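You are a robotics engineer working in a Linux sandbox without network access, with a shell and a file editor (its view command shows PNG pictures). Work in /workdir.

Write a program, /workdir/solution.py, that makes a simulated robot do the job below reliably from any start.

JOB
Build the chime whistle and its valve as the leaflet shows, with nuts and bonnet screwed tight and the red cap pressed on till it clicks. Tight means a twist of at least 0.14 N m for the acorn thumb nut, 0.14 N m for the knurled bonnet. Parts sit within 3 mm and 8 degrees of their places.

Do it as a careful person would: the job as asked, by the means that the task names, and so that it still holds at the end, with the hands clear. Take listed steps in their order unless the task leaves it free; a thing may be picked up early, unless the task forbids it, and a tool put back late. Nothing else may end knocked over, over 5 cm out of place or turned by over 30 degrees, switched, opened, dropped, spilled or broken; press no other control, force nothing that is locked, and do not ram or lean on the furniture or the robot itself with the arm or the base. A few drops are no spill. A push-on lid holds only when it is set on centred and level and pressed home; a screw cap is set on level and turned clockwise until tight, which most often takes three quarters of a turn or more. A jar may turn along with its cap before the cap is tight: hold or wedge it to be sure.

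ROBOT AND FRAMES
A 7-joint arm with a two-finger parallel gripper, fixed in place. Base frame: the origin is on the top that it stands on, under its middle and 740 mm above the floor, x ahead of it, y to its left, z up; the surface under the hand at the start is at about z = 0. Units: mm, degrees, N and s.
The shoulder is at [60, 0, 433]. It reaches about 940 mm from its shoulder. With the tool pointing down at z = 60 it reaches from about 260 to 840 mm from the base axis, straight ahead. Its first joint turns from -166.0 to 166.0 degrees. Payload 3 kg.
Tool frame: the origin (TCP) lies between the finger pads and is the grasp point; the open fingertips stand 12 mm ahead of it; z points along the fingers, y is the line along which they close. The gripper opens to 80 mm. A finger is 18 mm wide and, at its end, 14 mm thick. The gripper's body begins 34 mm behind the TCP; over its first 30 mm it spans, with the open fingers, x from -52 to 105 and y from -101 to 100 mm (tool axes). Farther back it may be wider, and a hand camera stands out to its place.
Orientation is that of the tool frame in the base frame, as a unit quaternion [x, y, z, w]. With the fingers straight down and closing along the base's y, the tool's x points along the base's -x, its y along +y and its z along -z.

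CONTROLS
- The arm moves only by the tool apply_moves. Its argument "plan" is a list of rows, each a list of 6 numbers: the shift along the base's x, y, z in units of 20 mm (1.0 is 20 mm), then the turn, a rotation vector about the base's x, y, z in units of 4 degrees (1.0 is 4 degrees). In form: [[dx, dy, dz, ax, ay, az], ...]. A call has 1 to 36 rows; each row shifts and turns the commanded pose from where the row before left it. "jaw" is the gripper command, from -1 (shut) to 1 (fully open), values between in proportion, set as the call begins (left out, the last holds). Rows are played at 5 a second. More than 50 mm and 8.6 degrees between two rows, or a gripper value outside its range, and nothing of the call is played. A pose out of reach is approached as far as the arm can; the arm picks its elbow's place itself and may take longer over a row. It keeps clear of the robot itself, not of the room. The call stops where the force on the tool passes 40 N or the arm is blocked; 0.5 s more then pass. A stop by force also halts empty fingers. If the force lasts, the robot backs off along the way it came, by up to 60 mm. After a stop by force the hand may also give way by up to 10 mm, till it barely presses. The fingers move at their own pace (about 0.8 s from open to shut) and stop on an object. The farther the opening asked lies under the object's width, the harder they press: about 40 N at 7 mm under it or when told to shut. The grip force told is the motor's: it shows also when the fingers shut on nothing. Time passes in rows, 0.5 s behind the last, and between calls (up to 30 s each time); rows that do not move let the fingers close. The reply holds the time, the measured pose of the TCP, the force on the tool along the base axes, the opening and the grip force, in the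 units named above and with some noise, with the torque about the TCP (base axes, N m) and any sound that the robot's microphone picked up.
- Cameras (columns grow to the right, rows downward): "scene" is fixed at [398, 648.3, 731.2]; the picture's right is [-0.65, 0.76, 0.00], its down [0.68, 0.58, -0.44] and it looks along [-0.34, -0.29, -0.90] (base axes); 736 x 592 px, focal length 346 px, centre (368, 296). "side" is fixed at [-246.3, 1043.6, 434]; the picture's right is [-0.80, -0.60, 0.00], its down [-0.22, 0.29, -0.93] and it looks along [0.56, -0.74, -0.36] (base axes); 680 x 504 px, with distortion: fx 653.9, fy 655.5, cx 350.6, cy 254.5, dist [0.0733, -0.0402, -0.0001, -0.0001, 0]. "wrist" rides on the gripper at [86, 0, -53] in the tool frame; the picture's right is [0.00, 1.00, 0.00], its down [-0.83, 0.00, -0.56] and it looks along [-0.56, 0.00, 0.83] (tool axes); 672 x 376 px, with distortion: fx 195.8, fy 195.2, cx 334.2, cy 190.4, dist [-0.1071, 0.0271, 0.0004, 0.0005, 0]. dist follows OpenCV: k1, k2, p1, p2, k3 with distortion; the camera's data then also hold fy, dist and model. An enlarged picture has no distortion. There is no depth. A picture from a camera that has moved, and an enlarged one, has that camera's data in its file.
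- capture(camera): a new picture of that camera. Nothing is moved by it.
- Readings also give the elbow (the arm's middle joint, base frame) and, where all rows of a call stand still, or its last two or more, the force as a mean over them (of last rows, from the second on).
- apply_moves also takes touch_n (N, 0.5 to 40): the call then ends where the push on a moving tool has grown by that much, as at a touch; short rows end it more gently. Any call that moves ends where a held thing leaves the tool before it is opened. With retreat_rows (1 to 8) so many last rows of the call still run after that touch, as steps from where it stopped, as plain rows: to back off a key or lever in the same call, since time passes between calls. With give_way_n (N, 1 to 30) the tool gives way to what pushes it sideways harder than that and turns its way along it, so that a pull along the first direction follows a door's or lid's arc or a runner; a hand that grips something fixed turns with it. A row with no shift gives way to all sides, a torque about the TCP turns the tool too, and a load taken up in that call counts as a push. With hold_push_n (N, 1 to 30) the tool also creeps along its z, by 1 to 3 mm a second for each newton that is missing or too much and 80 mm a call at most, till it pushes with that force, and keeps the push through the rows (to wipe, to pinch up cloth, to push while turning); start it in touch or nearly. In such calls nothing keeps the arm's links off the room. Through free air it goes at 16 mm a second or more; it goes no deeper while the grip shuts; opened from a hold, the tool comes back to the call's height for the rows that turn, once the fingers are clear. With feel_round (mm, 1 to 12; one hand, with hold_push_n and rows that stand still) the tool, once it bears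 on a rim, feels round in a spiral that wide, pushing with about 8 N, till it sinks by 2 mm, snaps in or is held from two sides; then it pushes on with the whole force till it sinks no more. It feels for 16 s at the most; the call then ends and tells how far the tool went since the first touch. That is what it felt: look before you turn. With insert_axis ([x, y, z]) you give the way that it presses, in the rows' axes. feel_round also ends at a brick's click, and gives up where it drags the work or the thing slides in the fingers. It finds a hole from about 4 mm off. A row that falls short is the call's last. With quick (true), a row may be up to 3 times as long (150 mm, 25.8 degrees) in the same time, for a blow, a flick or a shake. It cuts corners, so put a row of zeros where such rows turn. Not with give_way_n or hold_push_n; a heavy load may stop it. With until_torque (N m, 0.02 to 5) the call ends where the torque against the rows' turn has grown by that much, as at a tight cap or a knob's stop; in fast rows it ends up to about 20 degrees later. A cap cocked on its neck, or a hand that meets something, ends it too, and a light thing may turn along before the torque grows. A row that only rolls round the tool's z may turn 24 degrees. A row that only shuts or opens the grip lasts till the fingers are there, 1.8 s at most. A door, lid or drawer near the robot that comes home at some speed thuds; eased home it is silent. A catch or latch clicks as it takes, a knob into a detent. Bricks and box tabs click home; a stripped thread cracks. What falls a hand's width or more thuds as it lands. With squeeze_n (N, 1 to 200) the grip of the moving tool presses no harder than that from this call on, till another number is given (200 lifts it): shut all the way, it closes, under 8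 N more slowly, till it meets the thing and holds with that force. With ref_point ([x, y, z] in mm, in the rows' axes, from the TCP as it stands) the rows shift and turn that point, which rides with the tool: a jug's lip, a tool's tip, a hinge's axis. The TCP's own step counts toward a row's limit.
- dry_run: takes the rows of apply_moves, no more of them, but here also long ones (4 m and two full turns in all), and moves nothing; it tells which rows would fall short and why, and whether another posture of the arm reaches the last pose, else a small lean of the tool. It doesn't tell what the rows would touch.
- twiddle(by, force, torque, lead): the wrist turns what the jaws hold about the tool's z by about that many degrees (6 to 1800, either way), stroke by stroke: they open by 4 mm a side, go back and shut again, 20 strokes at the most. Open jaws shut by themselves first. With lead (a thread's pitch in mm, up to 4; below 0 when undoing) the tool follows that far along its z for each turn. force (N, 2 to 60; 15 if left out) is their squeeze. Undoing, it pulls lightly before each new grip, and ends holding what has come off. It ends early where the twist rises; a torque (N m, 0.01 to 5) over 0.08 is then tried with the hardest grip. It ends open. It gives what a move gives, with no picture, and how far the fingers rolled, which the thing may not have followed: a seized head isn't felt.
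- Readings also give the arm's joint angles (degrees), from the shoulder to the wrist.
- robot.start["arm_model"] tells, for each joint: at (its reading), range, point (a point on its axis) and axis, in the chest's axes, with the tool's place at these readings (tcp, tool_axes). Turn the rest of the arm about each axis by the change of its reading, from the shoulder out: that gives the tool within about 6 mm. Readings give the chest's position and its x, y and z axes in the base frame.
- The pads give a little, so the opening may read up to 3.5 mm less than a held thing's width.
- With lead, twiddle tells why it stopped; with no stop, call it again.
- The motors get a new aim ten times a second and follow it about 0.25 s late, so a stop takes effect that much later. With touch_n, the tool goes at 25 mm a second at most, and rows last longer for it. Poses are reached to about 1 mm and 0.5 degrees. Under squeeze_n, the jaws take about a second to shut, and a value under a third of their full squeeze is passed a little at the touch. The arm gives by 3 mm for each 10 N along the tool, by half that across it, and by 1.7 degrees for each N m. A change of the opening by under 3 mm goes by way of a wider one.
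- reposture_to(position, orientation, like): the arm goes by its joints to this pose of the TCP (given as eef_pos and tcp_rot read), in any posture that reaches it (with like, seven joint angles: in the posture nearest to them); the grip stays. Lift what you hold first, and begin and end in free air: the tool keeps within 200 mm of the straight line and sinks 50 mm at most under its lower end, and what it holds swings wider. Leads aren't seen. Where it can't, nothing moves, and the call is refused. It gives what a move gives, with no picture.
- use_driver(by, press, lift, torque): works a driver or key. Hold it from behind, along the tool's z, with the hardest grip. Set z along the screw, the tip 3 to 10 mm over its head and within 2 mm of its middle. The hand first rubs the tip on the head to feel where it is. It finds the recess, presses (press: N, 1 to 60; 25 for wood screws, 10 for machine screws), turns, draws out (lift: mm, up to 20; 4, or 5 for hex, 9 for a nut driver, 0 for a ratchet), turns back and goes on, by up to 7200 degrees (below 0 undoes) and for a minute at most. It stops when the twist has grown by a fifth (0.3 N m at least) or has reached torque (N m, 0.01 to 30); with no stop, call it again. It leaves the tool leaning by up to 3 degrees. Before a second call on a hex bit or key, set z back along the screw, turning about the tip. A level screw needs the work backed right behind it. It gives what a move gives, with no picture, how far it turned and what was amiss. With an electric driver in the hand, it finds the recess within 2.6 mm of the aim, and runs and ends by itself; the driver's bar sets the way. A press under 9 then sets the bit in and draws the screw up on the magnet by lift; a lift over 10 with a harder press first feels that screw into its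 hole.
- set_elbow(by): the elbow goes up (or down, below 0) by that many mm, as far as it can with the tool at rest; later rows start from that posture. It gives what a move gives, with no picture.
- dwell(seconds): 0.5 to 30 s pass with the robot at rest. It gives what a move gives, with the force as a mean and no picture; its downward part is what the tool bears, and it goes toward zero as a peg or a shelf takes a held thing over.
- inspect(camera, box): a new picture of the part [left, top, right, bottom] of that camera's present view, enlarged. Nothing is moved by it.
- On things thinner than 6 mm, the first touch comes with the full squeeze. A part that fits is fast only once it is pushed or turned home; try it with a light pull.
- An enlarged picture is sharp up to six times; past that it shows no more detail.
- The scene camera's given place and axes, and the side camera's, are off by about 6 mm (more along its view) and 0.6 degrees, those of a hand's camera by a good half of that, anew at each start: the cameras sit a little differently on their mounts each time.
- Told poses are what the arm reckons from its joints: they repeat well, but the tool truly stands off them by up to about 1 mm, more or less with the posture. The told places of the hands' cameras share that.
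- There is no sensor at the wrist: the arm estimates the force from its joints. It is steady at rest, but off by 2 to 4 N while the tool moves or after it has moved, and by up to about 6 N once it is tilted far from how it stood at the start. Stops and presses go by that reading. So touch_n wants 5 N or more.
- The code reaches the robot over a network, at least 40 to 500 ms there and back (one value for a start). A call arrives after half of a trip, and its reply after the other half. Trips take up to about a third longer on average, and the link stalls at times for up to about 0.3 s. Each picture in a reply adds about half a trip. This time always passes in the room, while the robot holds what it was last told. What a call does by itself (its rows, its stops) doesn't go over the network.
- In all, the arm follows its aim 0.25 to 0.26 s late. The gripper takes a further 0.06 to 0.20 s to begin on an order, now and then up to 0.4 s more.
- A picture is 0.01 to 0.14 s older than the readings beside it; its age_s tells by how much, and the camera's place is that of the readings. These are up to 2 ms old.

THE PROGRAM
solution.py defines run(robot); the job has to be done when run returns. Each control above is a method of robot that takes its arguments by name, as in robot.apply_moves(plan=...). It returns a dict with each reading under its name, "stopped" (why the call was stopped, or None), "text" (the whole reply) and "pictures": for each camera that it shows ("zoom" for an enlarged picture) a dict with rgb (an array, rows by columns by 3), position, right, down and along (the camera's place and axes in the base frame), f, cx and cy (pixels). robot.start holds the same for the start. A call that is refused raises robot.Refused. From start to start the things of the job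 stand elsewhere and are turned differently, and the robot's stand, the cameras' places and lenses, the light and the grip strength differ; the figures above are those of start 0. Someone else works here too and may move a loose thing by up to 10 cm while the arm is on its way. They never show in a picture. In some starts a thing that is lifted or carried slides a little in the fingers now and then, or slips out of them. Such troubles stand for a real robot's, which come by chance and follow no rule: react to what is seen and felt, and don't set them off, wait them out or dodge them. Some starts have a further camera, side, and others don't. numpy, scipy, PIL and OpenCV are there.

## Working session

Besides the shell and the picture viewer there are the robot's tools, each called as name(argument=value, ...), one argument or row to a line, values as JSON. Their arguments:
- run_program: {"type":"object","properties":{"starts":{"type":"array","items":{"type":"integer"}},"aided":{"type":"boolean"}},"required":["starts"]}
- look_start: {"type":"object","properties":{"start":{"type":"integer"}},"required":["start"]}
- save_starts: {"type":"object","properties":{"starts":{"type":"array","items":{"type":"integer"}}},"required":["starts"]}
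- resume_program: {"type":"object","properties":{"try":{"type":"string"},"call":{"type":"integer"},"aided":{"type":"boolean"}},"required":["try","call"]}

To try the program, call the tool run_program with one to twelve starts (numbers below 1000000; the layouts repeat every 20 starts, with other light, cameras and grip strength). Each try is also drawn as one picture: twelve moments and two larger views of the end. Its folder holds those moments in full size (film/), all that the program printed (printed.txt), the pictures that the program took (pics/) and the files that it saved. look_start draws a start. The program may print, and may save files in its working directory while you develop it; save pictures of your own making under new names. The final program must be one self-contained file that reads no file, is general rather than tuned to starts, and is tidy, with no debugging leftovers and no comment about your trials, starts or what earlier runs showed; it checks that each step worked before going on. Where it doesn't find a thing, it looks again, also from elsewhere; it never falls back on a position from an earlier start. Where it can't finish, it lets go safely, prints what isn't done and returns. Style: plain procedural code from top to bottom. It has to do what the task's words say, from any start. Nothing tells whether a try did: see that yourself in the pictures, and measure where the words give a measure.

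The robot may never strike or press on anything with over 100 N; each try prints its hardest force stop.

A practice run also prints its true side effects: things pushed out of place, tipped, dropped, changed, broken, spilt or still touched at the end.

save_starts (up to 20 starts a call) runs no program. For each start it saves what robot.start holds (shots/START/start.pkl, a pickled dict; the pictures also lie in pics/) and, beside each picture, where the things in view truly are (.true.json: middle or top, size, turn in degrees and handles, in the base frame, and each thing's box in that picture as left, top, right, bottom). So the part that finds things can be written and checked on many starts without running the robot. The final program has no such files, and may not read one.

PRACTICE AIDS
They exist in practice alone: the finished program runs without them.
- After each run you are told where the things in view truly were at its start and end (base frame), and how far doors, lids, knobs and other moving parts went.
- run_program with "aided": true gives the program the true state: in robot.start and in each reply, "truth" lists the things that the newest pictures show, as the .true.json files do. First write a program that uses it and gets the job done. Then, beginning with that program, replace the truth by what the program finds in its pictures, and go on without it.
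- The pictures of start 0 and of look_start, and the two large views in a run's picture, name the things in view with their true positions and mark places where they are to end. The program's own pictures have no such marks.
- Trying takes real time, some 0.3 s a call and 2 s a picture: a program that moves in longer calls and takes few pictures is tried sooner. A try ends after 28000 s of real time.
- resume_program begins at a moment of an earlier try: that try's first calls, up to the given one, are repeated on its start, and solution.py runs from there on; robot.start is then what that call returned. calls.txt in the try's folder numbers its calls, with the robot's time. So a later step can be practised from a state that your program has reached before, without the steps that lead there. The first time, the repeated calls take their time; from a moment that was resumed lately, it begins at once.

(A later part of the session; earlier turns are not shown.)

```bash
cd /workdir; cat > solution.py <<'E'
import numpy as np
def run(robot):
    print(robot.start.keys())
    for t in robot.start.get('truth', []): print(t)
    r = robot.inspect(camera='side', box=[95,90,385,320]); print(r['text']); print({k:v for k,v in r['pictures']['zoom'].items() if k!='rgb'}, r['pictures']['zoom']['rgb'].shape)
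    for b in ([100,120,220,210],[200,110,320,200],[120,180,240,270],[220,160,340,250],[150,230,270,320],[270,210,390,330]):
        robot.inspect(camera='side', box=b)
    for b in ([0,310,150,430],[100,310,250,430],[80,400,230,540],[170,380,300,500],[200,280,330,390]):
        robot.inspect(camera='scene', box=b)
    r=robot.inspect(camera='wrist', box=[210,250,370,330]); print(r['text']); print({k:v for k,v in r['pictures']['zoom'].items() if k!='rgb'}, r['pictures']['zoom']['rgb'].shape)
E
python3 - <<'E'
import json,glob
for s in range(20):
    d={}
    for c in ('scene','wrist','side'):
        try:
            for t in json.load(open(f'/workdir/shots/{s}/pics/000_{c}.true.json'))['things']:
                d[(t['name'],tuple(t['centre']))]=t
        except Exception as e: print(e)
    print('---',s,len(d))
    for k,t in sorted(d.items()): print('  ',t['name'],t['centre'],t['size'],t['yaw'],t['tilt'],t['foot_top_z'])
E
```

```text
--- 0 16
   acorn thumb nut [209.0, 36.0, 23.0] [20.0, 20.0, 25.0] 102.0 0 [10.0, 35.0]
   acorn thumb nut [231.0, -138.0, 13.0] [20.0, 20.0, 25.0] -129.0 0 [0.0, 25.0]
   acorn thumb nut [295.0, -64.0, 23.0] [20.0, 20.0, 25.0] -150.0 0 [10.0, 35.0]
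   knurled bonnet [377.0, -113.0, 17.0] [26.0, 26.0, 33.0] -97.0 0 [0.0, 33.0]
   large steam chamber [185.0, 554.0, 21.0] [38.0, 38.0, 21.0] 106.0 0 [10.0, 31.0]
   large whistle bell [215.0, 278.0, 36.0] [38.0, 38.0, 72.0] -34.0 0 [0.0, 72.0]
   large whistle spindle [468.0, 591.0, 52.0] [33.0, 33.0, 84.0] 167.0 0 [10.0, 94.0]
   middle steam chamber [265.0, 470.0, 11.0] [32.0, 32.0, 21.0] 145.0 0 [0.0, 21.0]
   middle whistle bell [249.0, 362.0, 29.0] [32.0, 32.0, 58.0] -115.0 0 [0.0, 58.0]
   middle whistle spindle [269.0, 742.0, 35.0] [27.0, 27.0, 70.0] 119.0 0 [0.0, 70.0]
   small steam chamber [125.0, 365.0, 11.0] [26.0, 26.0, 21.0] 69.0 0 [0.0, 21.0]
   small whistle bell [529.0, 566.0, 23.0] [26.0, 26.0, 45.0] 33.0 0 [0.0, 45.0]
   small whistle spindle [127.0, 622.0, 9.0] [21.0, 21.0, 57.0] 82.0 94 [-6.0, 23.0]
   valve plunger [304.0, 152.0, 6.0] [13.0, 13.0, 44.0] -159.0 97 [-6.0, 17.0]
   valve spring [238.0, 175.0, 15.0] [12.0, 11.0, 30.0] 52.0 0 [0.0, 30.0]
   whistle manifold [354.0, 301.0, 70.0] [250.0, 90.0, 140.0] -83.0 0 [0.0, 140.0]
--- 1 16
   acorn thumb nut [152.0, -196.0, 23.0] [20.0, 20.0, 25.0] 134.0 0 [10.0, 35.0]
   acorn thumb nut [263.0, -338.0, 23.0] [20.0, 20.0, 25.0] -147.0 0 [10.0, 35.0]
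   acorn thumb nut [451.0, -134.0, 13.0] [20.0, 20.0, 25.0] -63.0 0 [0.0, 25.0]
   knurled bonnet [92.0, -455.0, 17.0] [26.0, 26.0, 33.0] 42.0 0 [0.0, 33.0]
   large steam chamber [572.0, 109.0, 21.0] [38.0, 38.0, 21.0] -42.0 0 [10.0, 31.0]
   large whistle bell [308.0, 55.0, 36.0] [38.0, 38.0, 72.0] -158.0 0 [0.0, 72.0]
   large whistle spindle [430.0, 202.0, 52.0] [33.0, 33.0, 84.0] -8.0 0 [10.0, 94.0]
   middle steam chamber [648.0, 280.0, 11.0] [32.0, 32.0, 21.0] -55.0 0 [0.0, 21.0]
   middle whistle bell [500.0, 224.0, 39.0] [32.0, 32.0, 58.0] 76.0 0 [10.0, 68.0]
   middle whistle spindle [569.0, 282.0, 45.0] [27.0, 27.0, 70.0] 75.0 0 [10.0, 80.0]
   small steam chamber [366.0, 6.0, 11.0] [26.0, 26.0, 21.0] -121.0 0 [0.0, 21.0]
   small whistle bell [665.0, 223.0, 23.0] [26.0, 26.0, 45.0] 111.0 0 [0.0, 45.0]
   small whistle spindle [390.0, -218.0, 29.0] [21.0, 21.0, 57.0] 51.0 0 [0.0, 57.0]
   valve plunger [204.0, -203.0, 32.0] [13.0, 13.0, 44.0] -124.0 0 [10.0, 54.0]
   valve spring [182.0, -13.0, 15.0] [12.0, 11.0, 30.0] -84.0 0 [0.0, 30.0]
   whistle manifold [384.0, -93.0, 70.0] [250.0, 90.0, 140.0] -134.0 0 [0.0, 140.0]
--- 2 16
   acorn thumb nut [215.0, -111.0, 23.0] [20.0, 20.0, 25.0] -158.0 0 [10.0, 35.0]
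   acorn thumb nut [310.0, -27.0, 13.0] [20.0, 20.0, 25.0] 99.0 0 [0.0, 25.0]
   acorn thumb nut [388.0, -104.0, 13.0] [20.0, 20.0, 25.0] -59.0 0 [0.0, 25.0]
   knurled bonnet [162.0, -229.0, 27.0] [26.0, 26.0, 33.0] -59.0 0 [10.0, 43.0]
   large steam chamber [536.0, 102.0, 11.0] [38.0, 38.0, 21.0] -3.0 0 [0.0, 21.0]
   large whistle bell [440.0, 196.0, 36.0] [38.0, 38.0, 72.0] -43.0 0 [0.0, 72.0]
   large whistle spindle [692.0, 376.0, 42.0] [33.0, 33.0, 84.0] 37.0 0 [0.0, 84.0]
   middle steam chamber [564.0, 279.0, 21.0] [32.0, 32.0, 21.0] -55.0 0 [10.0, 31.0]
   middle whistle bell [863.0, 116.0, 15.0] [32.0, 32.0, 58.0] 80.0 90 [-4.0, 35.0]
   middle whistle spindle [766.0, 273.0, 35.0] [27.0, 27.0, 70.0] 80.0 0 [0.0, 70.0]
   small steam chamber [533.0, 351.0, 11.0] [26.0, 26.0, 21.0] -114.0 0 [0.0, 21.0]
   small whistle bell [776.0, 41.0, 13.0] [26.0, 26.0, 45.0] -145.0 90 [-4.0, 30.0]
   small whistle spindle [626.0, 109.0, 39.0] [21.0, 21.0, 57.0] -84.0 0 [10.0, 67.0]
   valve plunger [474.0, -103.0, 22.0] [13.0, 13.0, 44.0] 19.0 0 [0.0, 44.0]
   valve spring [266.0, -373.0, 25.0] [12.0, 11.0, 30.0] -96.0 0 [10.0, 40.0]
   whistle manifold [411.0, 48.0, 70.0] [250.0, 90.0, 140.0] -42.0 0 [0.0, 140.0]
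--- 3 16
   acorn thumb nut [294.0, -81.0, 23.0] [20.0, 20.0, 25.0] -110.0 0 [10.0, 35.0]
   acorn thumb nut [384.0, 96.0, 23.0] [20.0, 20.0, 25.0] 137.0 0 [10.0, 35.0]
   acorn thumb nut [439.0, 56.0, 23.0] [20.0, 20.0, 25.0] -56.0 0 [10.0, 35.0]
   knurled bonnet [254.0, 125.0, 17.0] [26.0, 26.0, 33.0] 176.0 0 [0.0, 33.0]
   large steam chamber [279.0, 576.0, 21.0] [38.0, 38.0, 21.0] -103.0 0 [10.0, 31.0]
   large whistle bell [500.0, 710.0, 36.0] [38.0, 38.0, 72.0] -167.0 0 [0.0, 72.0]
   large whistle spindle [173.0, 708.0, 42.0] [33.0, 33.0, 84.0] 154.0 0 [0.0, 84.0]
   middle steam chamber [450.0, 558.0, 21.0] [32.0, 32.0, 21.0] 105.0 0 [10.0, 31.0]
   middle whistle bell [513.0, 594.0, 29.0] [32.0, 32.0, 58.0] 129.0 0 [0.0, 58.0]
   middle whistle spindle [259.0, 748.0, 35.0] [27.0, 27.0, 70.0] 62.0 0 [0.0, 70.0]
   small steam chamber [149.0, 596.0, 11.0] [26.0, 26.0, 21.0] 127.0 65 [-9.0, 31.0]
   small whistle bell [373.0, 548.0, 33.0] [26.0, 26.0, 45.0] -125.0 0 [10.0, 55.0]
   small whistle spindle [306.0, 731.0, 29.0] [21.0, 21.0, 57.0] -68.0 0 [0.0, 57.0]
   valve plunger [425.0, 181.0, 22.0] [13.0, 13.0, 44.0] -77.0 0 [0.0, 44.0]
   valve spring [275.0, 182.0, 15.0] [12.0, 11.0, 30.0] 50.0 0 [0.0, 30.0]
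   whistle manifold [309.0, 364.0, 70.0] [250.0, 90.0, 140.0] 1.0 0 [0.0, 140.0]
--- 4 16
   acorn thumb nut [175.0, -303.0, 23.0] [20.0, 20.0, 25.0] -137.0 0 [10.0, 35.0]
   acorn thumb nut [189.0, -83.0, 23.0] [20.0, 20.0, 25.0] 54.0 0 [10.0, 35.0]
   acorn thumb nut [208.0, -227.0, 23.0] [20.0, 20.0, 25.0] 132.0 0 [10.0, 35.0]
   knurled bonnet [305.0, -416.0, 17.0] [26.0, 26.0, 33.0] -84.0 0 [0.0, 33.0]
   large steam chamber [482.0, 49.0, 11.0] [38.0, 38.0, 21.0] -28.0 0 [0.0, 21.0]
   large whistle bell [524.0, 349.0, 19.0] [38.0, 38.0, 72.0] -145.0 89 [-8.0, 46.0]
   large whistle spindle [438.0, 264.0, 42.0] [33.0, 33.0, 84.0] -26.0 0 [0.0, 84.0]
   middle steam chamber [334.0, 142.0, 11.0] [32.0, 32.0, 21.0] 157.0 0 [0.0, 21.0]
   middle whistle bell [823.0, 237.0, 16.0] [32.0, 32.0, 58.0] 107.0 90 [-6.0, 38.0]
   middle whistle spindle [509.0, 242.0, 45.0] [27.0, 27.0, 70.0] 116.0 0 [10.0, 80.0]
   small steam chamber [582.0, 59.0, 11.0] [26.0, 26.0, 21.0] -122.0 0 [0.0, 21.0]
   small whistle bell [409.0, 151.0, 23.0] [26.0, 26.0, 45.0] -28.0 0 [0.0, 45.0]
   small whistle spindle [757.0, 327.0, 29.0] [21.0, 21.0, 57.0] -8.0 0 [0.0, 57.0]
   valve plunger [267.0, -133.0, 32.0] [13.0, 13.0, 44.0] 156.0 0 [10.0, 54.0]
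   valve spring [569.0, -16.0, 15.0] [12.0, 11.0, 30.0] -61.0 0 [0.0, 30.0]
   whistle manifold [395.0, -38.0, 70.0] [250.0, 90.0, 140.0] -28.0 0 [0.0, 140.0]
--- 5 16
   acorn thumb nut [243.0, -240.0, 13.0] [20.0, 20.0, 25.0] -35.0 0 [0.0, 25.0]
   acorn thumb nut [307.0, -139.0, 13.0] [20.0, 20.0, 25.0] 55.0 0 [0.0, 25.0]
   acorn thumb nut [433.0, -171.0, 13.0] [20.0, 20.0, 25.0] -8.0 0 [0.0, 25.0]
   knurled bonnet [31.0, -224.0, 27.0] [26.0, 26.0, 33.0] 13.0 0 [10.0, 43.0]
   large steam chamber [842.0, -183.0, 11.0] [38.0, 38.0, 21.0] -139.0 0 [0.0, 21.0]
   large whistle bell [487.0, -419.0, 36.0] [38.0, 38.0, 72.0] -36.0 0 [0.0, 72.0]
   large whistle spindle [491.0, -175.0, 42.0] [33.0, 33.0, 84.0] -66.0 0 [0.0, 84.0]
   middle steam chamber [358.0, -153.0, 11.0] [32.0, 32.0, 21.0] 108.0 0 [0.0, 21.0]
   middle whistle bell [682.0, -173.0, 39.0] [32.0, 32.0, 58.0] -86.0 0 [10.0, 68.0]
   middle whistle spindle [799.0, -200.0, 45.0] [27.0, 27.0, 70.0] -155.0 0 [10.0, 80.0]
   small steam chamber [673.0, -122.0, 11.0] [26.0, 26.0, 21.0] 141.0 0 [0.0, 21.0]
   small whistle bell [852.0, -250.0, 23.0] [26.0, 26.0, 45.0] -102.0 0 [0.0, 45.0]
   small whistle spindle [659.0, -522.0, 29.0] [21.0, 21.0, 57.0] 108.0 0 [0.0, 57.0]
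   valve plunger [40.0, -469.0, 32.0] [13.0, 13.0, 44.0] -110.0 0 [10.0, 54.0]
   valve spring [-45.0, -327.0, 15.0] [12.0, 11.0, 30.0] 78.0 0 [0.0, 30.0]
   whistle manifold [405.0, -308.0, 70.0] [250.0, 90.0, 140.0] -180.0 0 [0.0, 140.0]
--- 6 16
   acorn thumb nut [279.0, 36.0, 13.0] [20.0, 20.0, 25.0] 54.0 0 [0.0, 25.0]
   acorn thumb nut [371.0, -132.0, 23.0] [20.0, 20.0, 25.0] 158.0 0 [10.0, 35.0]
   acorn thumb nut [388.0, -239.0, 13.0] [20.0, 20.0, 25.0] 0.0 0 [0.0, 25.0]
   knurled bonnet [447.0, -111.0, 27.0] [26.0, 26.0, 33.0] 174.0 0 [10.0, 43.0]
   large steam chamber [225.0, 612.0, 21.0] [38.0, 38.0, 21.0] -35.0 0 [10.0, 31.0]
   large whistle bell [517.0, 481.0, 19.0] [38.0, 38.0, 72.0] -113.0 90 [-8.0, 46.0]
   large whistle spindle [318.0, 661.0, 42.0] [33.0, 33.0, 84.0] -165.0 0 [0.0, 84.0]
   middle steam chamber [146.0, 349.0, 11.0] [32.0, 32.0, 21.0] 116.0 0 [0.0, 21.0]
   middle whistle bell [386.0, 382.0, 39.0] [32.0, 32.0, 58.0] 138.0 0 [10.0, 68.0]
   middle whistle spindle [530.0, 441.0, 35.0] [27.0, 27.0, 70.0] -175.0 0 [0.0, 70.0]
   small steam chamber [219.0, 230.0, 11.0] [26.0, 26.0, 21.0] 95.0 0 [0.0, 21.0]
   small whistle bell [301.0, 595.0, 33.0] [26.0, 26.0, 45.0] -78.0 0 [10.0, 55.0]
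   small whistle spindle [214.0, 410.0, 39.0] [21.0, 21.0, 57.0] 12.0 0 [10.0, 67.0]
   valve plunger [203.0, -249.0, 22.0] [13.0, 13.0, 44.0] 106.0 0 [0.0, 44.0]
   valve spring [153.0, 102.0, 15.0] [12.0, 11.0, 30.0] 63.0 0 [0.0, 30.0]
   whistle manifold [370.0, 204.0, 70.0] [250.0, 90.0, 140.0] -82.0 0 [0.0, 140.0]
--- 7 16
   acorn thumb nut [-38.0, -373.0, 23.0] [20.0, 20.0, 25.0] 43.0 0 [10.0, 35.0]
   acorn thumb nut [100.0, -281.0, 23.0] [20.0, 20.0, 25.0] -84.0 0 [10.0, 35.0]
   acorn thumb nut [395.0, -430.0, 13.0] [20.0, 20.0, 25.0] 49.0 0 [0.0, 25.0]
   knurled bonnet [-5.0, -440.0, 27.0] [26.0, 26.0, 33.0] -114.0 0 [10.0, 43.0]
   large steam chamber [644.0, -341.0, 21.0] [38.0, 38.0, 21.0] 110.0 0 [10.0, 31.0]
   large whistle bell [259.0, -118.0, 36.0] [38.0, 38.0, 72.0] -73.0 0 [0.0, 72.0]
   large whistle spindle [600.0, -518.0, 12.0] [33.0, 33.0, 84.0] 173.0 97 [-14.0, 37.0]
   middle steam chamber [534.0, -204.0, 21.0] [32.0, 32.0, 21.0] 112.0 0 [10.0, 31.0]
   middle whistle bell [416.0, -255.0, 29.0] [32.0, 32.0, 58.0] 90.0 0 [0.0, 58.0]
   middle whistle spindle [696.0, -510.0, 35.0] [27.0, 27.0, 70.0] -21.0 0 [0.0, 70.0]
   small steam chamber [301.0, -216.0, 11.0] [26.0, 26.0, 21.0] 23.0 0 [0.0, 21.0]
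   small whistle bell [680.0, -160.0, 33.0] [26.0, 26.0, 45.0] -159.0 0 [10.0, 55.0]
   small whistle spindle [253.0, -235.0, 29.0] [21.0, 21.0, 57.0] 15.0 0 [0.0, 57.0]
   valve plunger [-126.0, -256.0, 22.0] [13.0, 13.0, 44.0] 91.0 0 [0.0, 44.0]
   valve spring [-87.0, -502.0, 15.0] [12.0, 11.0, 30.0] 29.0 0 [0.0, 30.0]
   whistle manifold [300.0, -330.0, 70.0] [250.0, 90.0, 140.0] 180.0 0 [0.0, 140.0]
--- 8 16
   acorn thumb nut [224.0, 73.0, 23.0] [20.0, 20.0, 25.0] -11.0 0 [10.0, 35.0]
   acorn thumb nut [285.0, 140.0, 23.0] [20.0, 20.0, 25.0] -74.0 0 [10.0, 35.0]
   acorn thumb nut [403.0, -12.0, 13.0] [20.0, 20.0, 25.0] -132.0 0 [0.0, 25.0]
   knurled bonnet [347.0, -35.0, 13.0] [26.0, 26.0, 33.0] 13.0 90 [-3.0, 29.0]
   large steam chamber [500.0, 652.0, 11.0] [38.0, 38.0, 21.0] -63.0 0 [0.0, 21.0]
   large whistle bell [414.0, 516.0, 36.0] [38.0, 38.0, 72.0] 54.0 0 [0.0, 72.0]
   large whistle spindle [420.0, 774.0, 52.0] [33.0, 33.0, 84.0] -156.0 0 [10.0, 94.0]
   middle steam chamber [151.0, 751.0, 11.0] [32.0, 32.0, 21.0] -41.0 0 [0.0, 21.0]
   middle whistle bell [112.0, 628.0, 29.0] [32.0, 32.0, 58.0] -51.0 0 [0.0, 58.0]
   middle whistle spindle [275.0, 693.0, 45.0] [27.0, 27.0, 70.0] 74.0 0 [10.0, 80.0]
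   small steam chamber [140.0, 558.0, 11.0] [26.0, 26.0, 21.0] 109.0 0 [0.0, 21.0]
   small whistle bell [238.0, 507.0, 23.0] [26.0, 26.0, 45.0] 177.0 0 [0.0, 45.0]
   small whistle spindle [198.0, 515.0, 29.0] [21.0, 21.0, 57.0] 79.0 0 [0.0, 57.0]
   valve plunger [300.0, 229.0, 22.0] [13.0, 13.0, 44.0] -59.0 0 [0.0, 44.0]
   valve spring [491.0, 107.0, 6.0] [12.0, 11.0, 30.0] 110.0 90 [-2.0, 14.0]
   whistle manifold [283.0, 354.0, 70.0] [250.0, 90.0, 140.0] 17.0 0 [0.0, 140.0]
--- 9 16
   acorn thumb nut [64.0, -265.0, 13.0] [20.0, 20.0, 25.0] 98.0 0 [0.0, 25.0]
   acorn thumb nut [344.0, 134.0, 13.0] [20.0, 20.0, 25.0] 129.0 0 [0.0, 25.0]
   acorn thumb nut [410.0, -339.0, 13.0] [20.0, 20.0, 25.0] -92.0 0 [0.0, 25.0]
   knurled bonnet [199.0, -355.0, 17.0] [26.0, 26.0, 33.0] -109.0 0 [0.0, 33.0]
   large steam chamber [579.0, 168.0, 21.0] [38.0, 38.0, 21.0] 139.0 0 [10.0, 31.0]
   large whistle bell [340.0, 64.0, 36.0] [38.0, 38.0, 72.0] -120.0 0 [0.0, 72.0]
   large whistle spindle [767.0, 185.0, 52.0] [33.0, 33.0, 84.0] -118.0 0 [10.0, 94.0]
   middle steam chamber [452.0, 192.0, 11.0] [32.0, 32.0, 21.0] 161.0 0 [0.0, 21.0]
   middle whistle bell [540.0, -60.0, 29.0] [32.0, 32.0, 58.0] -16.0 0 [0.0, 58.0]
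   middle whistle spindle [692.0, 372.0, 35.0] [27.0, 27.0, 70.0] -145.0 0 [0.0, 70.0]
   small steam chamber [599.0, 338.0, 21.0] [26.0, 26.0, 21.0] 46.0 0 [10.0, 31.0]
   small whistle bell [637.0, 195.0, 33.0] [26.0, 26.0, 45.0] 27.0 0 [10.0, 55.0]
   small whistle spindle [734.0, 330.0, 9.0] [21.0, 21.0, 57.0] 131.0 94 [-6.0, 23.0]
   valve plunger [390.0, -295.0, 22.0] [13.0, 13.0, 44.0] -172.0 0 [0.0, 44.0]
   valve spring [235.0, -92.0, 25.0] [12.0, 11.0, 30.0] 163.0 0 [10.0, 40.0]
   whistle manifold [440.0, -7.0, 70.0] [250.0, 90.0, 140.0] 58.0 0 [0.0, 140.0]
--- 10 16
   acorn thumb nut [113.0, -196.0, 23.0] [20.0, 20.0, 25.0] -103.0 0 [10.0, 35.0]
   acorn thumb nut [174.0, -205.0, 23.0] [20.0, 20.0, 25.0] 107.0 0 [10.0, 35.0]
   acorn thumb nut [203.0, -354.0, 13.0] [20.0, 20.0, 25.0] -148.0 0 [0.0, 25.0]
   knurled bonnet [68.0, -284.0, 17.0] [26.0, 26.0, 33.0] 122.0 0 [0.0, 33.0]
   large steam chamber [436.0, 134.0, 11.0] [38.0, 38.0, 21.0] -47.0 0 [0.0, 21.0]
   large whistle bell [448.0, 274.0, 36.0] [38.0, 38.0, 72.0] 100.0 0 [0.0, 72.0]
   large whistle spindle [644.0, 408.0, 42.0] [33.0, 33.0, 84.0] -25.0 0 [0.0, 84.0]
   middle steam chamber [596.0, 378.0, 11.0] [32.0, 32.0, 21.0] -98.0 0 [0.0, 21.0]
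   middle whistle bell [697.0, 351.0, 29.0] [32.0, 32.0, 58.0] 63.0 0 [0.0, 58.0]
   middle whistle spindle [798.0, 132.0, 45.0] [27.0, 27.0, 70.0] -146.0 0 [10.0, 80.0]
   small steam chamber [745.0, 52.0, 11.0] [26.0, 26.0, 21.0] -37.0 0 [0.0, 21.0]
   small whistle bell [614.0, 43.0, 33.0] [26.0, 26.0, 45.0] 65.0 0 [10.0, 55.0]
   small whistle spindle [662.0, 341.0, 39.0] [21.0, 21.0, 57.0] -75.0 0 [10.0, 67.0]
   valve plunger [295.0, -140.0, 32.0] [13.0, 13.0, 44.0] 102.0 0 [10.0, 54.0]
   valve spring [232.0, -225.0, 25.0] [12.0, 11.0, 30.0] -180.0 0 [10.0, 40.0]
   whistle manifold [383.0, 56.0, 70.0] [250.0, 90.0, 140.0] 139.0 0 [0.0, 140.0]
--- 11 16
   acorn thumb nut [32.0, -283.0, 23.0] [20.0, 20.0, 25.0] -131.0 0 [10.0, 35.0]
   acorn thumb nut [253.0, -57.0, 13.0] [20.0, 20.0, 25.0] 161.0 0 [0.0, 25.0]
   acorn thumb nut [380.0, -221.0, 13.0] [20.0, 20.0, 25.0] 28.0 0 [0.0, 25.0]
   knurled bonnet [218.0, -182.0, 17.0] [26.0, 26.0, 33.0] 100.0 0 [0.0, 33.0]
   large steam chamber [393.0, 184.0, 14.0] [38.0, 38.0, 21.0] -70.0 53 [-13.0, 41.0]
   large whistle bell [633.0, 299.0, 18.0] [38.0, 38.0, 72.0] 130.0 90 [-5.0, 42.0]
   large whistle spindle [405.0, 260.0, 12.0] [33.0, 33.0, 84.0] 36.0 97 [-17.0, 40.0]
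   middle steam chamber [528.0, 228.0, 21.0] [32.0, 32.0, 21.0] -51.0 0 [10.0, 31.0]
   middle whistle bell [310.0, 25.0, 29.0] [32.0, 32.0, 58.0] 7.0 0 [0.0, 58.0]
   middle whistle spindle [716.0, 173.0, 35.0] [27.0, 27.0, 70.0] -150.0 0 [0.0, 70.0]
   small steam chamber [565.0, 290.0, 21.0] [26.0, 26.0, 21.0] 164.0 0 [10.0, 31.0]
   small whistle bell [745.0, 9.0, 13.0] [26.0, 26.0, 45.0] 34.0 90 [-1.0, 27.0]
   small whistle spindle [596.0, 95.0, 39.0] [21.0, 21.0, 57.0] 142.0 0 [10.0, 67.0]
   valve plunger [108.0, -437.0, 22.0] [13.0, 13.0, 44.0] -111.0 0 [0.0, 44.0]
   valve spring [206.0, -499.0, 15.0] [12.0, 11.0, 30.0] -110.0 0 [0.0, 30.0]
   whistle manifold [358.0, -75.0, 70.0] [250.0, 90.0, 140.0] -134.0 0 [0.0, 140.0]
--- 12 16
   acorn thumb nut [143.0, -285.0, 23.0] [20.0, 20.0, 25.0] -137.0 0 [10.0, 35.0]
   acorn thumb nut [195.0, -376.0, 13.0] [20.0, 20.0, 25.0] 1.0 0 [0.0, 25.0]
   acorn thumb nut [331.0, -392.0, 13.0] [20.0, 20.0, 25.0] -30.0 0 [0.0, 25.0]
   knurled bonnet [374.0, -184.0, 27.0] [26.0, 26.0, 33.0] 13.0 0 [10.0, 43.0]
   large steam chamber [846.0, 147.0, 11.0] [38.0, 38.0, 21.0] 128.0 0 [0.0, 21.0]
   large whistle bell [431.0, 167.0, 36.0] [38.0, 38.0, 72.0] -99.0 0 [0.0, 72.0]
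   large whistle spindle [769.0, 20.0, 42.0] [33.0, 33.0, 84.0] 59.0 0 [0.0, 84.0]
   middle steam chamber [617.0, 309.0, 21.0] [32.0, 32.0, 21.0] 55.0 0 [10.0, 31.0]
   middle whistle bell [732.0, 217.0, 39.0] [32.0, 32.0, 58.0] 148.0 0 [10.0, 68.0]
   middle whistle spindle [653.0, 128.0, 45.0] [27.0, 27.0, 70.0] -43.0 0 [10.0, 80.0]
   small steam chamber [779.0, 256.0, 11.0] [26.0, 26.0, 21.0] 126.0 0 [0.0, 21.0]
   small whistle bell [740.0, 341.0, 23.0] [26.0, 26.0, 45.0] -130.0 0 [0.0, 45.0]
   small whistle spindle [615.0, 187.0, 39.0] [21.0, 21.0, 57.0] -26.0 0 [10.0, 67.0]
   valve plunger [322.0, -313.0, 32.0] [13.0, 13.0, 44.0] -44.0 0 [10.0, 54.0]
   valve spring [523.0, -93.0, 15.0] [12.0, 11.0, 30.0] 117.0 0 [0.0, 30.0]
   whistle manifold [424.0, 34.0, 70.0] [250.0, 90.0, 140.0] 137.0 0 [0.0, 140.0]
--- 13 16
   acorn thumb nut [187.0, -715.0, 23.0] [20.0, 20.0, 25.0] 87.0 0 [10.0, 35.0]
   acorn thumb nut [450.0, -755.0, 23.0] [20.0, 20.0, 25.0] -144.0 0 [10.0, 35.0]
   acorn thumb nut [478.0, -667.0, 8.0] [20.0, 20.0, 25.0] 82.0 117 [-8.0, 24.0]
   knurled bonnet [483.0, -724.0, 13.0] [26.0, 26.0, 33.0] 96.0 89 [-6.0, 31.0]
   large steam chamber [240.0, 57.0, 11.0] [38.0, 38.0, 21.0] -88.0 0 [0.0, 21.0]
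   large whistle bell [242.0, -16.0, 46.0] [38.0, 38.0, 72.0] -20.0 0 [10.0, 82.0]
   large whistle spindle [387.0, 28.0, 42.0] [33.0, 33.0, 84.0] -6.0 0 [0.0, 84.0]
   middle steam chamber [361.0, -88.0, 21.0] [32.0, 32.0, 21.0] 119.0 0 [10.0, 31.0]
   middle whistle bell [380.0, -254.0, 29.0] [32.0, 32.0, 58.0] 177.0 0 [0.0, 58.0]
   middle whistle spindle [299.0, 47.0, 35.0] [27.0, 27.0, 70.0] -141.0 0 [0.0, 70.0]
   small steam chamber [158.0, -162.0, 21.0] [26.0, 26.0, 21.0] 168.0 0 [10.0, 31.0]
   small whistle bell [125.0, -234.0, 23.0] [26.0, 26.0, 45.0] 169.0 0 [0.0, 45.0]
   small whistle spindle [421.0, -52.0, 39.0] [21.0, 21.0, 57.0] 94.0 0 [10.0, 67.0]
   valve plunger [148.0, -530.0, 22.0] [13.0, 13.0, 44.0] -20.0 0 [0.0, 44.0]
   valve spring [362.0, -601.0, 25.0] [12.0, 11.0, 30.0] 25.0 0 [10.0, 40.0]
   whistle manifold [263.0, -400.0, 70.0] [250.0, 90.0, 140.0] -19.0 0 [0.0, 140.0]
--- 14 16
   acorn thumb nut [385.0, -97.0, 23.0] [20.0, 20.0, 25.0] 52.0 0 [10.0, 35.0]
   acorn thumb nut [403.0, 226.0, 13.0] [20.0, 20.0, 25.0] -115.0 0 [0.0, 25.0]
   acorn thumb nut [470.0, -54.0, 23.0] [20.0, 20.0, 25.0] -141.0 0 [10.0, 35.0]
   knurled bonnet [314.0, 29.0, 27.0] [26.0, 26.0, 33.0] 91.0 0 [10.0, 43.0]
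   large steam chamber [172.0, 394.0, 11.0] [38.0, 38.0, 21.0] 110.0 0 [0.0, 21.0]
   large whistle bell [303.0, 701.0, 46.0] [38.0, 38.0, 72.0] -16.0 0 [10.0, 82.0]
   large whistle spindle [411.0, 716.0, 42.0] [33.0, 33.0, 84.0] 152.0 0 [0.0, 84.0]
   middle steam chamber [345.0, 736.0, 11.0] [32.0, 32.0, 21.0] -49.0 0 [0.0, 21.0]
   middle whistle bell [513.0, 546.0, 29.0] [32.0, 32.0, 58.0] -115.0 0 [0.0, 58.0]
   middle whistle spindle [286.0, 510.0, 45.0] [27.0, 27.0, 70.0] 166.0 0 [10.0, 80.0]
   small steam chamber [507.0, 634.0, 11.0] [26.0, 26.0, 21.0] 25.0 0 [0.0, 21.0]
   small whistle bell [473.0, 711.0, 23.0] [26.0, 26.0, 45.0] -70.0 0 [0.0, 45.0]
   small whistle spindle [205.0, 767.0, 29.0] [21.0, 21.0, 57.0] -157.0 0 [0.0, 57.0]
   valve plunger [366.0, 117.0, 32.0] [13.0, 13.0, 44.0] 154.0 0 [10.0, 54.0]
   valve spring [435.0, 180.0, 15.0] [12.0, 11.0, 30.0] 0.0 0 [0.0, 30.0]
   whistle manifold [330.0, 300.0, 70.0] [250.0, 90.0, 140.0] -90.0 0 [0.0, 140.0]
--- 15 16
   acorn thumb nut [148.0, -300.0, 23.0] [20.0, 20.0, 25.0] -28.0 0 [10.0, 35.0]
   acorn thumb nut [233.0, -318.0, 23.0] [20.0, 20.0, 25.0] -143.0 0 [10.0, 35.0]
   acorn thumb nut [245.0, -11.0, 13.0] [20.0, 20.0, 25.0] 78.0 0 [0.0, 25.0]
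   knurled bonnet [300.0, -264.0, 27.0] [26.0, 26.0, 33.0] 46.0 0 [10.0, 43.0]
   large steam chamber [592.0, 21.0, 11.0] [38.0, 38.0, 21.0] 133.0 0 [0.0, 21.0]
   large whistle bell [262.0, 103.0, 36.0] [38.0, 38.0, 72.0] 13.0 0 [0.0, 72.0]
   large whistle spindle [754.0, 200.0, 52.0] [33.0, 33.0, 84.0] 97.0 0 [10.0, 94.0]
   middle steam chamber [383.0, 141.0, 11.0] [32.0, 32.0, 21.0] 27.0 0 [0.0, 21.0]
   middle whistle bell [794.0, 268.0, 29.0] [32.0, 32.0, 58.0] 10.0 0 [0.0, 58.0]
   middle whistle spindle [437.0, 186.0, 35.0] [27.0, 27.0, 70.0] 119.0 0 [0.0, 70.0]
   small steam chamber [491.0, 236.0, 21.0] [26.0, 26.0, 21.0] 140.0 0 [10.0, 31.0]
   small whistle bell [494.0, 266.0, 33.0] [26.0, 26.0, 45.0] 73.0 0 [10.0, 55.0]
   small whistle spindle [633.0, 156.0, 39.0] [21.0, 21.0, 57.0] -17.0 0 [10.0, 67.0]
   valve plunger [204.0, -201.0, 32.0] [13.0, 13.0, 44.0] 1.0 0 [10.0, 54.0]
   valve spring [213.0, -141.0, 25.0] [12.0, 11.0, 30.0] 77.0 0 [10.0, 40.0]
   whistle manifold [419.0, 1.0, 70.0] [250.0, 90.0, 140.0] 45.0 0 [0.0, 140.0]
--- 16 16
   acorn thumb nut [171.0, -342.0, 8.0] [20.0, 20.0, 25.0] 95.0 117 [-10.0, 26.0]
   acorn thumb nut [240.0, 18.0, 13.0] [20.0, 20.0, 25.0] -137.0 0 [0.0, 25.0]
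   acorn thumb nut [386.0, -203.0, 23.0] [20.0, 20.0, 25.0] -144.0 0 [10.0, 35.0]
   knurled bonnet [168.0, -185.0, 27.0] [26.0, 26.0, 33.0] 130.0 0 [10.0, 43.0]
   large steam chamber [722.0, 106.0, 21.0] [38.0, 38.0, 21.0] 130.0 0 [10.0, 31.0]
   large whistle bell [689.0, 212.0, 46.0] [38.0, 38.0, 72.0] -175.0 0 [10.0, 82.0]
   large whistle spindle [478.0, 340.0, 12.0] [33.0, 33.0, 84.0] -123.0 97 [-14.0, 37.0]
   middle steam chamber [600.0, 36.0, 13.0] [32.0, 32.0, 21.0] -52.0 63 [-9.0, 36.0]
   middle whistle bell [435.0, 225.0, 29.0] [32.0, 32.0, 58.0] -15.0 0 [0.0, 58.0]
   middle whistle spindle [646.0, 360.0, 45.0] [27.0, 27.0, 70.0] -153.0 0 [10.0, 80.0]
   small steam chamber [840.0, 131.0, 11.0] [26.0, 26.0, 21.0] 137.0 0 [0.0, 21.0]
   small whistle bell [586.0, 393.0, 23.0] [26.0, 26.0, 45.0] 133.0 0 [0.0, 45.0]
   small whistle spindle [716.0, 279.0, 39.0] [21.0, 21.0, 57.0] 78.0 0 [10.0, 67.0]
   valve plunger [251.0, -230.0, 32.0] [13.0, 13.0, 44.0] -13.0 0 [10.0, 54.0]
   valve spring [322.0, -151.0, 25.0] [12.0, 11.0, 30.0] -81.0 0 [10.0, 40.0]
   whistle manifold [423.0, 34.0, 70.0] [250.0, 90.0, 140.0] -59.0 0 [0.0, 140.0]
--- 17 16
   acorn thumb nut [334.0, -26.0, 13.0] [20.0, 20.0, 25.0] -178.0 0 [0.0, 25.0]
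   acorn thumb nut [499.0, 124.0, 8.0] [20.0, 20.0, 25.0] -64.0 117 [-8.0, 24.0]
   acorn thumb nut [524.0, 98.0, 13.0] [20.0, 20.0, 25.0] 61.0 0 [0.0, 25.0]
   knurled bonnet [411.0, 182.0, 27.0] [26.0, 26.0, 33.0] -170.0 0 [10.0, 43.0]
   large steam chamber [195.0, 497.0, 11.0] [38.0, 38.0, 21.0] -105.0 0 [0.0, 21.0]
   large whistle bell [394.0, 399.0, 36.0] [38.0, 38.0, 72.0] 53.0 0 [0.0, 72.0]
   large whistle spindle [344.0, 607.0, 52.0] [33.0, 33.0, 84.0] -102.0 0 [10.0, 94.0]
   middle steam chamber [280.0, 688.0, 21.0] [32.0, 32.0, 21.0] -139.0 0 [10.0, 31.0]
   middle whistle bell [398.0, 719.0, 39.0] [32.0, 32.0, 58.0] 75.0 0 [10.0, 68.0]
   middle whistle spindle [493.0, 692.0, 35.0] [27.0, 27.0, 70.0] -152.0 0 [0.0, 70.0]
   small steam chamber [376.0, 538.0, 11.0] [26.0, 26.0, 21.0] -63.0 0 [0.0, 21.0]
   small whistle bell [253.0, 502.0, 23.0] [26.0, 26.0, 45.0] 4.0 0 [0.0, 45.0]
   small whistle spindle [147.0, 724.0, 29.0] [21.0, 21.0, 57.0] -112.0 0 [0.0, 57.0]
   valve plunger [237.0, 58.0, 32.0] [13.0, 13.0, 44.0] -104.0 0 [10.0, 54.0]
   valve spring [405.0, 456.0, 15.0] [12.0, 11.0, 30.0] -121.0 0 [0.0, 30.0]
   whistle manifold [190.0, 379.0, 70.0] [250.0, 90.0, 140.0] 5.0 0 [0.0, 140.0]
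--- 18 16
   acorn thumb nut [254.0, -220.0, 23.0] [20.0, 20.0, 25.0] -4.0 0 [10.0, 35.0]
   acorn thumb nut [324.0, -152.0, 23.0] [20.0, 20.0, 25.0] -19.0 0 [10.0, 35.0]
   acorn thumb nut [440.0, -260.0, 8.0] [20.0, 20.0, 25.0] -130.0 117 [-8.0, 24.0]
   knurled bonnet [332.0, 132.0, 17.0] [26.0, 26.0, 33.0] 5.0 0 [0.0, 33.0]
   large steam chamber [623.0, 177.0, 13.0] [38.0, 38.0, 21.0] -65.0 45 [-12.0, 38.0]
   large whistle bell [658.0, 281.0, 46.0] [38.0, 38.0, 72.0] -118.0 0 [10.0, 82.0]
   large whistle spindle [483.0, 131.0, 42.0] [33.0, 33.0, 84.0] -15.0 0 [0.0, 84.0]
   middle steam chamber [401.0, 180.0, 11.0] [32.0, 32.0, 21.0] -137.0 0 [0.0, 21.0]
   middle whistle bell [492.0, 321.0, 29.0] [32.0, 32.0, 58.0] 87.0 0 [0.0, 58.0]
   middle whistle spindle [587.0, 415.0, 10.0] [27.0, 27.0, 70.0] -149.0 96 [-10.0, 30.0]
   small steam chamber [848.0, 202.0, 21.0] [26.0, 26.0, 21.0] 67.0 0 [10.0, 31.0]
   small whistle bell [861.0, 162.0, 23.0] [26.0, 26.0, 45.0] -101.0 0 [0.0, 45.0]
   small whistle spindle [789.0, 333.0, 39.0] [21.0, 21.0, 57.0] 3.0 0 [10.0, 67.0]
   valve plunger [266.0, -159.0, 32.0] [13.0, 13.0, 44.0] -138.0 0 [10.0, 54.0]
   valve spring [616.0, 29.0, 15.0] [12.0, 11.0, 30.0] 132.0 0 [0.0, 30.0]
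   whistle manifold [516.0, 49.0, 70.0] [250.0, 90.0, 140.0] -135.0 0 [0.0, 140.0]
--- 19 16
   acorn thumb nut [258.0, -52.0, 23.0] [20.0, 20.0, 25.0] -109.0 0 [10.0, 35.0]
   acorn thumb nut [344.0, -107.0, 13.0] [20.0, 20.0, 25.0] 155.0 0 [0.0, 25.0]
   acorn thumb nut [369.0, 178.0, 23.0] [20.0, 20.0, 25.0] -104.0 0 [10.0, 35.0]
   knurled bonnet [253.0, 49.0, 27.0] [26.0, 26.0, 33.0] -63.0 0 [10.0, 43.0]
   large steam chamber [191.0, 503.0, 11.0] [38.0, 38.0, 21.0] 113.0 0 [0.0, 21.0]
   large whistle bell [182.0, 277.0, 36.0] [38.0, 38.0, 72.0] 142.0 0 [0.0, 72.0]
   large whistle spindle [214.0, 823.0, 42.0] [33.0, 33.0, 84.0] 110.0 0 [0.0, 84.0]
   middle steam chamber [123.0, 642.0, 11.0] [32.0, 32.0, 21.0] -66.0 0 [0.0, 21.0]
   middle whistle bell [314.0, 788.0, 29.0] [32.0, 32.0, 58.0] -19.0 0 [0.0, 58.0]
   middle whistle spindle [474.0, 655.0, 45.0] [27.0, 27.0, 70.0] 130.0 0 [10.0, 80.0]
   small steam chamber [107.0, 500.0, 11.0] [26.0, 26.0, 21.0] 40.0 0 [0.0, 21.0]
   small whistle bell [242.0, 642.0, 33.0] [26.0, 26.0, 45.0] 99.0 0 [10.0, 55.0]
   small whistle spindle [396.0, 671.0, 39.0] [21.0, 21.0, 57.0] -90.0 0 [10.0, 67.0]
   valve plunger [310.0, -2.0, 32.0] [13.0, 13.0, 44.0] 82.0 0 [10.0, 54.0]
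   valve spring [387.0, -13.0, 25.0] [12.0, 11.0, 30.0] 102.0 0 [10.0, 40.0]
   whistle manifold [237.0, 364.0, 70.0] [250.0, 90.0, 140.0] -180.0 0 [0.0, 140.0]
```

run_program(
  starts=[0],
  aided=true,
)

```text
start 0: the program ran to its end; ended at 4 s after 13 calls; force stops 0; side effects: none; picture: runs/002_start0/film.png
truly, at the start (base frame, mm): whistle manifold middle [354.0, 301.0, 70.0], turned -83.0 degrees; small steam chamber middle [125.0, 365.0, 11.0], turned 69.0 degrees; small whistle spindle middle [127.0, 622.0, 9.0], turned 82.0 degrees; small whistle bell middle [529.0, 566.0, 23.0], turned 33.0 degrees; middle steam chamber middle [265.0, 470.0, 11.0], turned 145.0 degrees; middle whistle spindle middle [269.0, 742.0, 35.0], turned 119.0 degrees; middle whistle bell middle [249.0, 362.0, 29.0], turned -115.0 degrees; large steam chamber middle [185.0, 554.0, 21.0], turned 106.0 degrees; large whistle spindle middle [468.0, 591.0, 52.0], turned 167.0 degrees; large whistle bell middle [215.0, 278.0, 36.0], turned -34.0 degrees; valve spring middle [238.0, 175.0, 15.0], turned 52.0 degrees; valve plunger middle [304.0, 152.0, 6.0], turned -159.0 degrees; acorn thumb nut middle [295.0, -64.0, 23.0], turned -150.0 degrees; acorn thumb nut middle [231.0, -138.0, 13.0], turned -129.0 degrees; acorn thumb nut middle [209.0, 36.0, 23.0], turned 102.0 degrees; knurled bonnet middle [377.0, -113.0, 17.0], turned -97.0 degrees
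truly, at the end (base frame, mm): whistle manifold middle [354.0, 301.0, 70.0], turned -83.0 degrees; small steam chamber middle [125.0, 365.0, 11.0], turned 69.0 degrees; small whistle spindle middle [127.0, 622.0, 9.0], turned 82.0 degrees; small whistle bell middle [529.0, 566.0, 23.0], turned 33.0 degrees; middle steam chamber middle [265.0, 470.0, 11.0], turned 145.0 degrees; middle whistle spindle middle [269.0, 742.0, 35.0], turned 119.0 degrees; middle whistle bell middle [249.0, 362.0, 29.0], turned -115.0 degrees; large steam chamber middle [185.0, 554.0, 21.0], turned 106.0 degrees; large whistle spindle middle [468.0, 591.0, 52.0], turned 167.0 degrees; large whistle bell middle [215.0, 278.0, 36.0], turned -34.0 degrees; valve spring middle [238.0, 175.0, 15.0], turned 52.0 degrees; valve plunger middle [304.0, 152.0, 6.0], turned -159.0 degrees; acorn thumb nut middle [295.0, -64.0, 23.0], turned -150.0 degrees; acorn thumb nut middle [231.0, -138.0, 13.0], turned -129.0 degrees; acorn thumb nut middle [209.0, 36.0, 23.0], turned 102.0 degrees; knurled bonnet middle [377.0, -113.0, 17.0], turned -97.0 degrees
], 'yaw': 82.0, 'tilt': 94, 'foot_top_z': [-6.0, 23.0]}
{'name': 'small whistle bell', 'centre': [529.0, 566.0, 23.0], 'size': [26.0, 26.0, 45.0], 'yaw': 33.0, 'tilt': 0, 'foot_top_z': [0.0, 45.0]}
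{'name': 'middle steam chamber', 'centre': [265.0, 470.0, 11.0], 'size': [32.0, 32.0, 21.0], 'yaw': 145.0, 'tilt': 0, 'foot_top_z': [0.0, 21.0]}
{'name': 'middle whistle spindle', 'centre': [269.0, 742.0, 35.0], 'size': [27.0, 27.0, 70.0], 'yaw': 119.0, 'tilt': 0, 'foot_top_z': [0.0, 70.0]}
{'name': 'middle whistle bell', 'centre': [249.0, 362.0, 29.0], 'size': [32.0, 32.0, 58.0], 'yaw': -115.0, 'tilt': 0, 'foot_top_z': [0.0, 58.0]}
{'name': 'large steam chamber', 'centre': [185.0, 554.0, 21.0], 'size': [38.0, 38.0, 21.0], 'yaw': 106.0, 'tilt': 0, 'foot_top_z': [10.0, 31.0]}
{'name': 'large whistle spindle', 'centre': [468.0, 591.0, 52.0], 'size': [33.0, 33.0, 84.0], 'yaw': 167.0, 'tilt': 0, 'foot_top_z': [10.0, 94.0]}
{'name': 'large whistle bell', 'centre': [215.0, 278.0, 36.0], 'size': [38.0, 38.0, 72.0], 'yaw': -34.0, 'tilt': 0, 'foot_top_z': [0.0, 72.0]}
{'name': 'valve spring', 'centre': [238.0, 175.0, 15.0], 'size': [12.0, 11.0, 30.0], 'yaw': 52.0, 'tilt': 0, 'foot_top_z': [0.0, 30.0]}
{'name': 'valve plunger', 'centre': [304.0, 152.0, 6.0], 'size': [13.0, 13.0, 44.0], 'yaw': -159.0, 'tilt': 97, 'foot_top_z': [-6.0, 17.0]}
{'name': 'acorn thumb nut', 'centre': [295.0, -64.0, 23.0], 'size': [20.0, 20.0, 25.0], 'yaw': -150.0, 'tilt': 0, 'foot_top_z': [10.0, 35.0]}
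{'name': 'acorn thumb nut', 'centre': [231.0, -138.0, 13.0], 'size': [20.0, 20.0, 25.0], 'yaw': -129.0, 'tilt': 0, 'foot_top_z': [0.0, 25.0]}
{'name': 'acorn thumb nut', 'centre': [209.0, 36.0, 23.0], 'size': [20.0, 20.0, 25.0], 'yaw': 102.0, 'tilt': 0, 'foot_top_z': [10.0, 35.0]}
{'name': 'knurled bonnet', 'centre': [377.0, -113.0, 17.0], 'size': [26.0, 26.0, 33.0], 'yaw': -97.0, 'tilt': 0, 'foot_top_z': [0.0, 33.0]}
2.22 times; it has an f, cx and cy of its own
{'position': array([-246.3, 1043.6,  434. ]), 'right': array([-0.7969, -0.6041,  0.    ]), 'down': array([-0.2179,  0.2875, -0.9327]), 'along': array([ 0.5634, -0.7433, -0.3608]), 'f': 1449.2, 'cx': 582.1, 'cy': 362.0, 'age_s': 0.136} (507, 680, 3)
3.87 times; it has an f, cx and cy of its own
{'position': array([ 29.3, 457.5, 311.4]), 'right': array([ 1.5e-03,  1.0e+00, -6.0e-04]), 'down': array([ 0.8268, -0.0009,  0.5625]), 'along': array([ 0.5625, -0.0013, -0.8268]), 'f': 758.0, 'cx': 525.3, 'cy': -224.4, 'age_s': 0.132} (378, 672, 3)
```

```bash
cd /workdir; ls -R runs; cat runs/002_start0/calls.txt; head -c 1500 runs/002_start0/printed.txt
```

```text
runs:
002_start0

runs/002_start0:
calls.txt
film
film.png
pics
printed.txt
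solution.py

runs/002_start0/film:
00_0s.png
01_0s.png
02_0s.png
03_0s.png
04_0s.png
05_0s.png
06_4s.png
07_4s.png
08_4s.png
09_4s.png
10_4s.png
11_4s.png

runs/002_start0/pics:
000_scene.json
000_scene.png
000_side.json
000_side.png
000_wrist.json
000_wrist.png
001_zoom.json
001_zoom.png
002_zoom.json
002_zoom.png
003_zoom.json
003_zoom.png
004_zoom.json
004_zoom.png
005_zoom.json
005_zoom.png
006_zoom.json
006_zoom.png
007_zoom.json
007_zoom.png
008_zoom.json
008_zoom.png
009_zoom.json
009_zoom.png
010_zoom.json
010_zoom.png
011_zoom.json
011_zoom.png
012_zoom.json
012_zoom.png
013_zoom.json
013_zoom.png
1 0.1 s inspect
2 0.4 s inspect
3 0.7 s inspect
4 1.0 s inspect
5 1.3 s inspect
6 1.6 s inspect
7 1.8 s inspect
8 2.1 s inspect
9 2.5 s inspect
10 2.8 s inspect
11 3.1 s inspect
12 3.4 s inspect
13 3.6 s inspect
dict_keys(['stopped', 'text', 'time', 'eef_pos', 'tcp_rot', 'force', 'wrist_torque', 'opening', 'grasp_force', 'joint angles', 'elbow', 'chest position', 'chest axes', 'truth', 'pictures', 'arm_model'])
{'name': 'whistle manifold', 'centre': [354.0, 301.0, 70.0], 'size': [250.0, 90.0, 140.0], 'yaw': -83.0, 'tilt': 0, 'foot_top_z': [0.0, 140.0]}
{'name': 'small steam chamber', 'centre': [125.0, 365.0, 11.0], 'size': [26.0, 26.0, 21.0], 'yaw': 69.0, 'tilt': 0, 'foot_top_z': [0.0, 21.0]}
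{'name': 'small whistle spindle', 'centre': [127.0, 622.0, 9.0], 'size': [21.0, 21.0, 57.0], 'yaw': 82.0, 'tilt': 94, 'foot_top_z': [-6.0, 23.0]}
{'name': 'small whistle bell', 'centre': [529.0, 566.0, 23.0], 'size': [26.0, 26.0, 45.0], 'yaw': 33.0, 'tilt': 0, 'foot_top_z': [0.0, 45.0]}
{'name': 'middle steam chamber', 'centre': [265.0, 470.0, 11.0], 'size': [32.0, 32.0, 21.0], 'yaw': 145.0, 'tilt': 0, 'foot_top_z': [0.0, 21.0]}
{'name': 'middle whistle spindle', 'centre': [269.0, 742.0, 35.0], 'size': [27.0, 27.0, 70.0], 'yaw': 119.0, 'tilt': 0, 'foot_top_z': [0.0, 70.0]}
{'name': 'middle whistle bell', 'centre': [249.0, 362.0, 29.0], 'size': [32.0, 32.0, 58.0], 'yaw': -115.0, 'tilt': 0, 'foot_top_z': [0.0, 58.0]}
{'name': 'large steam chamber', 'centre': [185.0, 554.0, 21.0], 'size': [38.0, 38.0, 21.0], 'yaw': 106.0, 'tilt': 0, 'foot_top_z': [10.0, 31.0]}
{'name': 'large whistle spindle', 'centre': [468.0, 591.0, 52.0], 'size': [33.0, 33.0, 84.0], 'yaw': 167.0, 'tilt': 0, 'foot_top_z': [10.0, 
```

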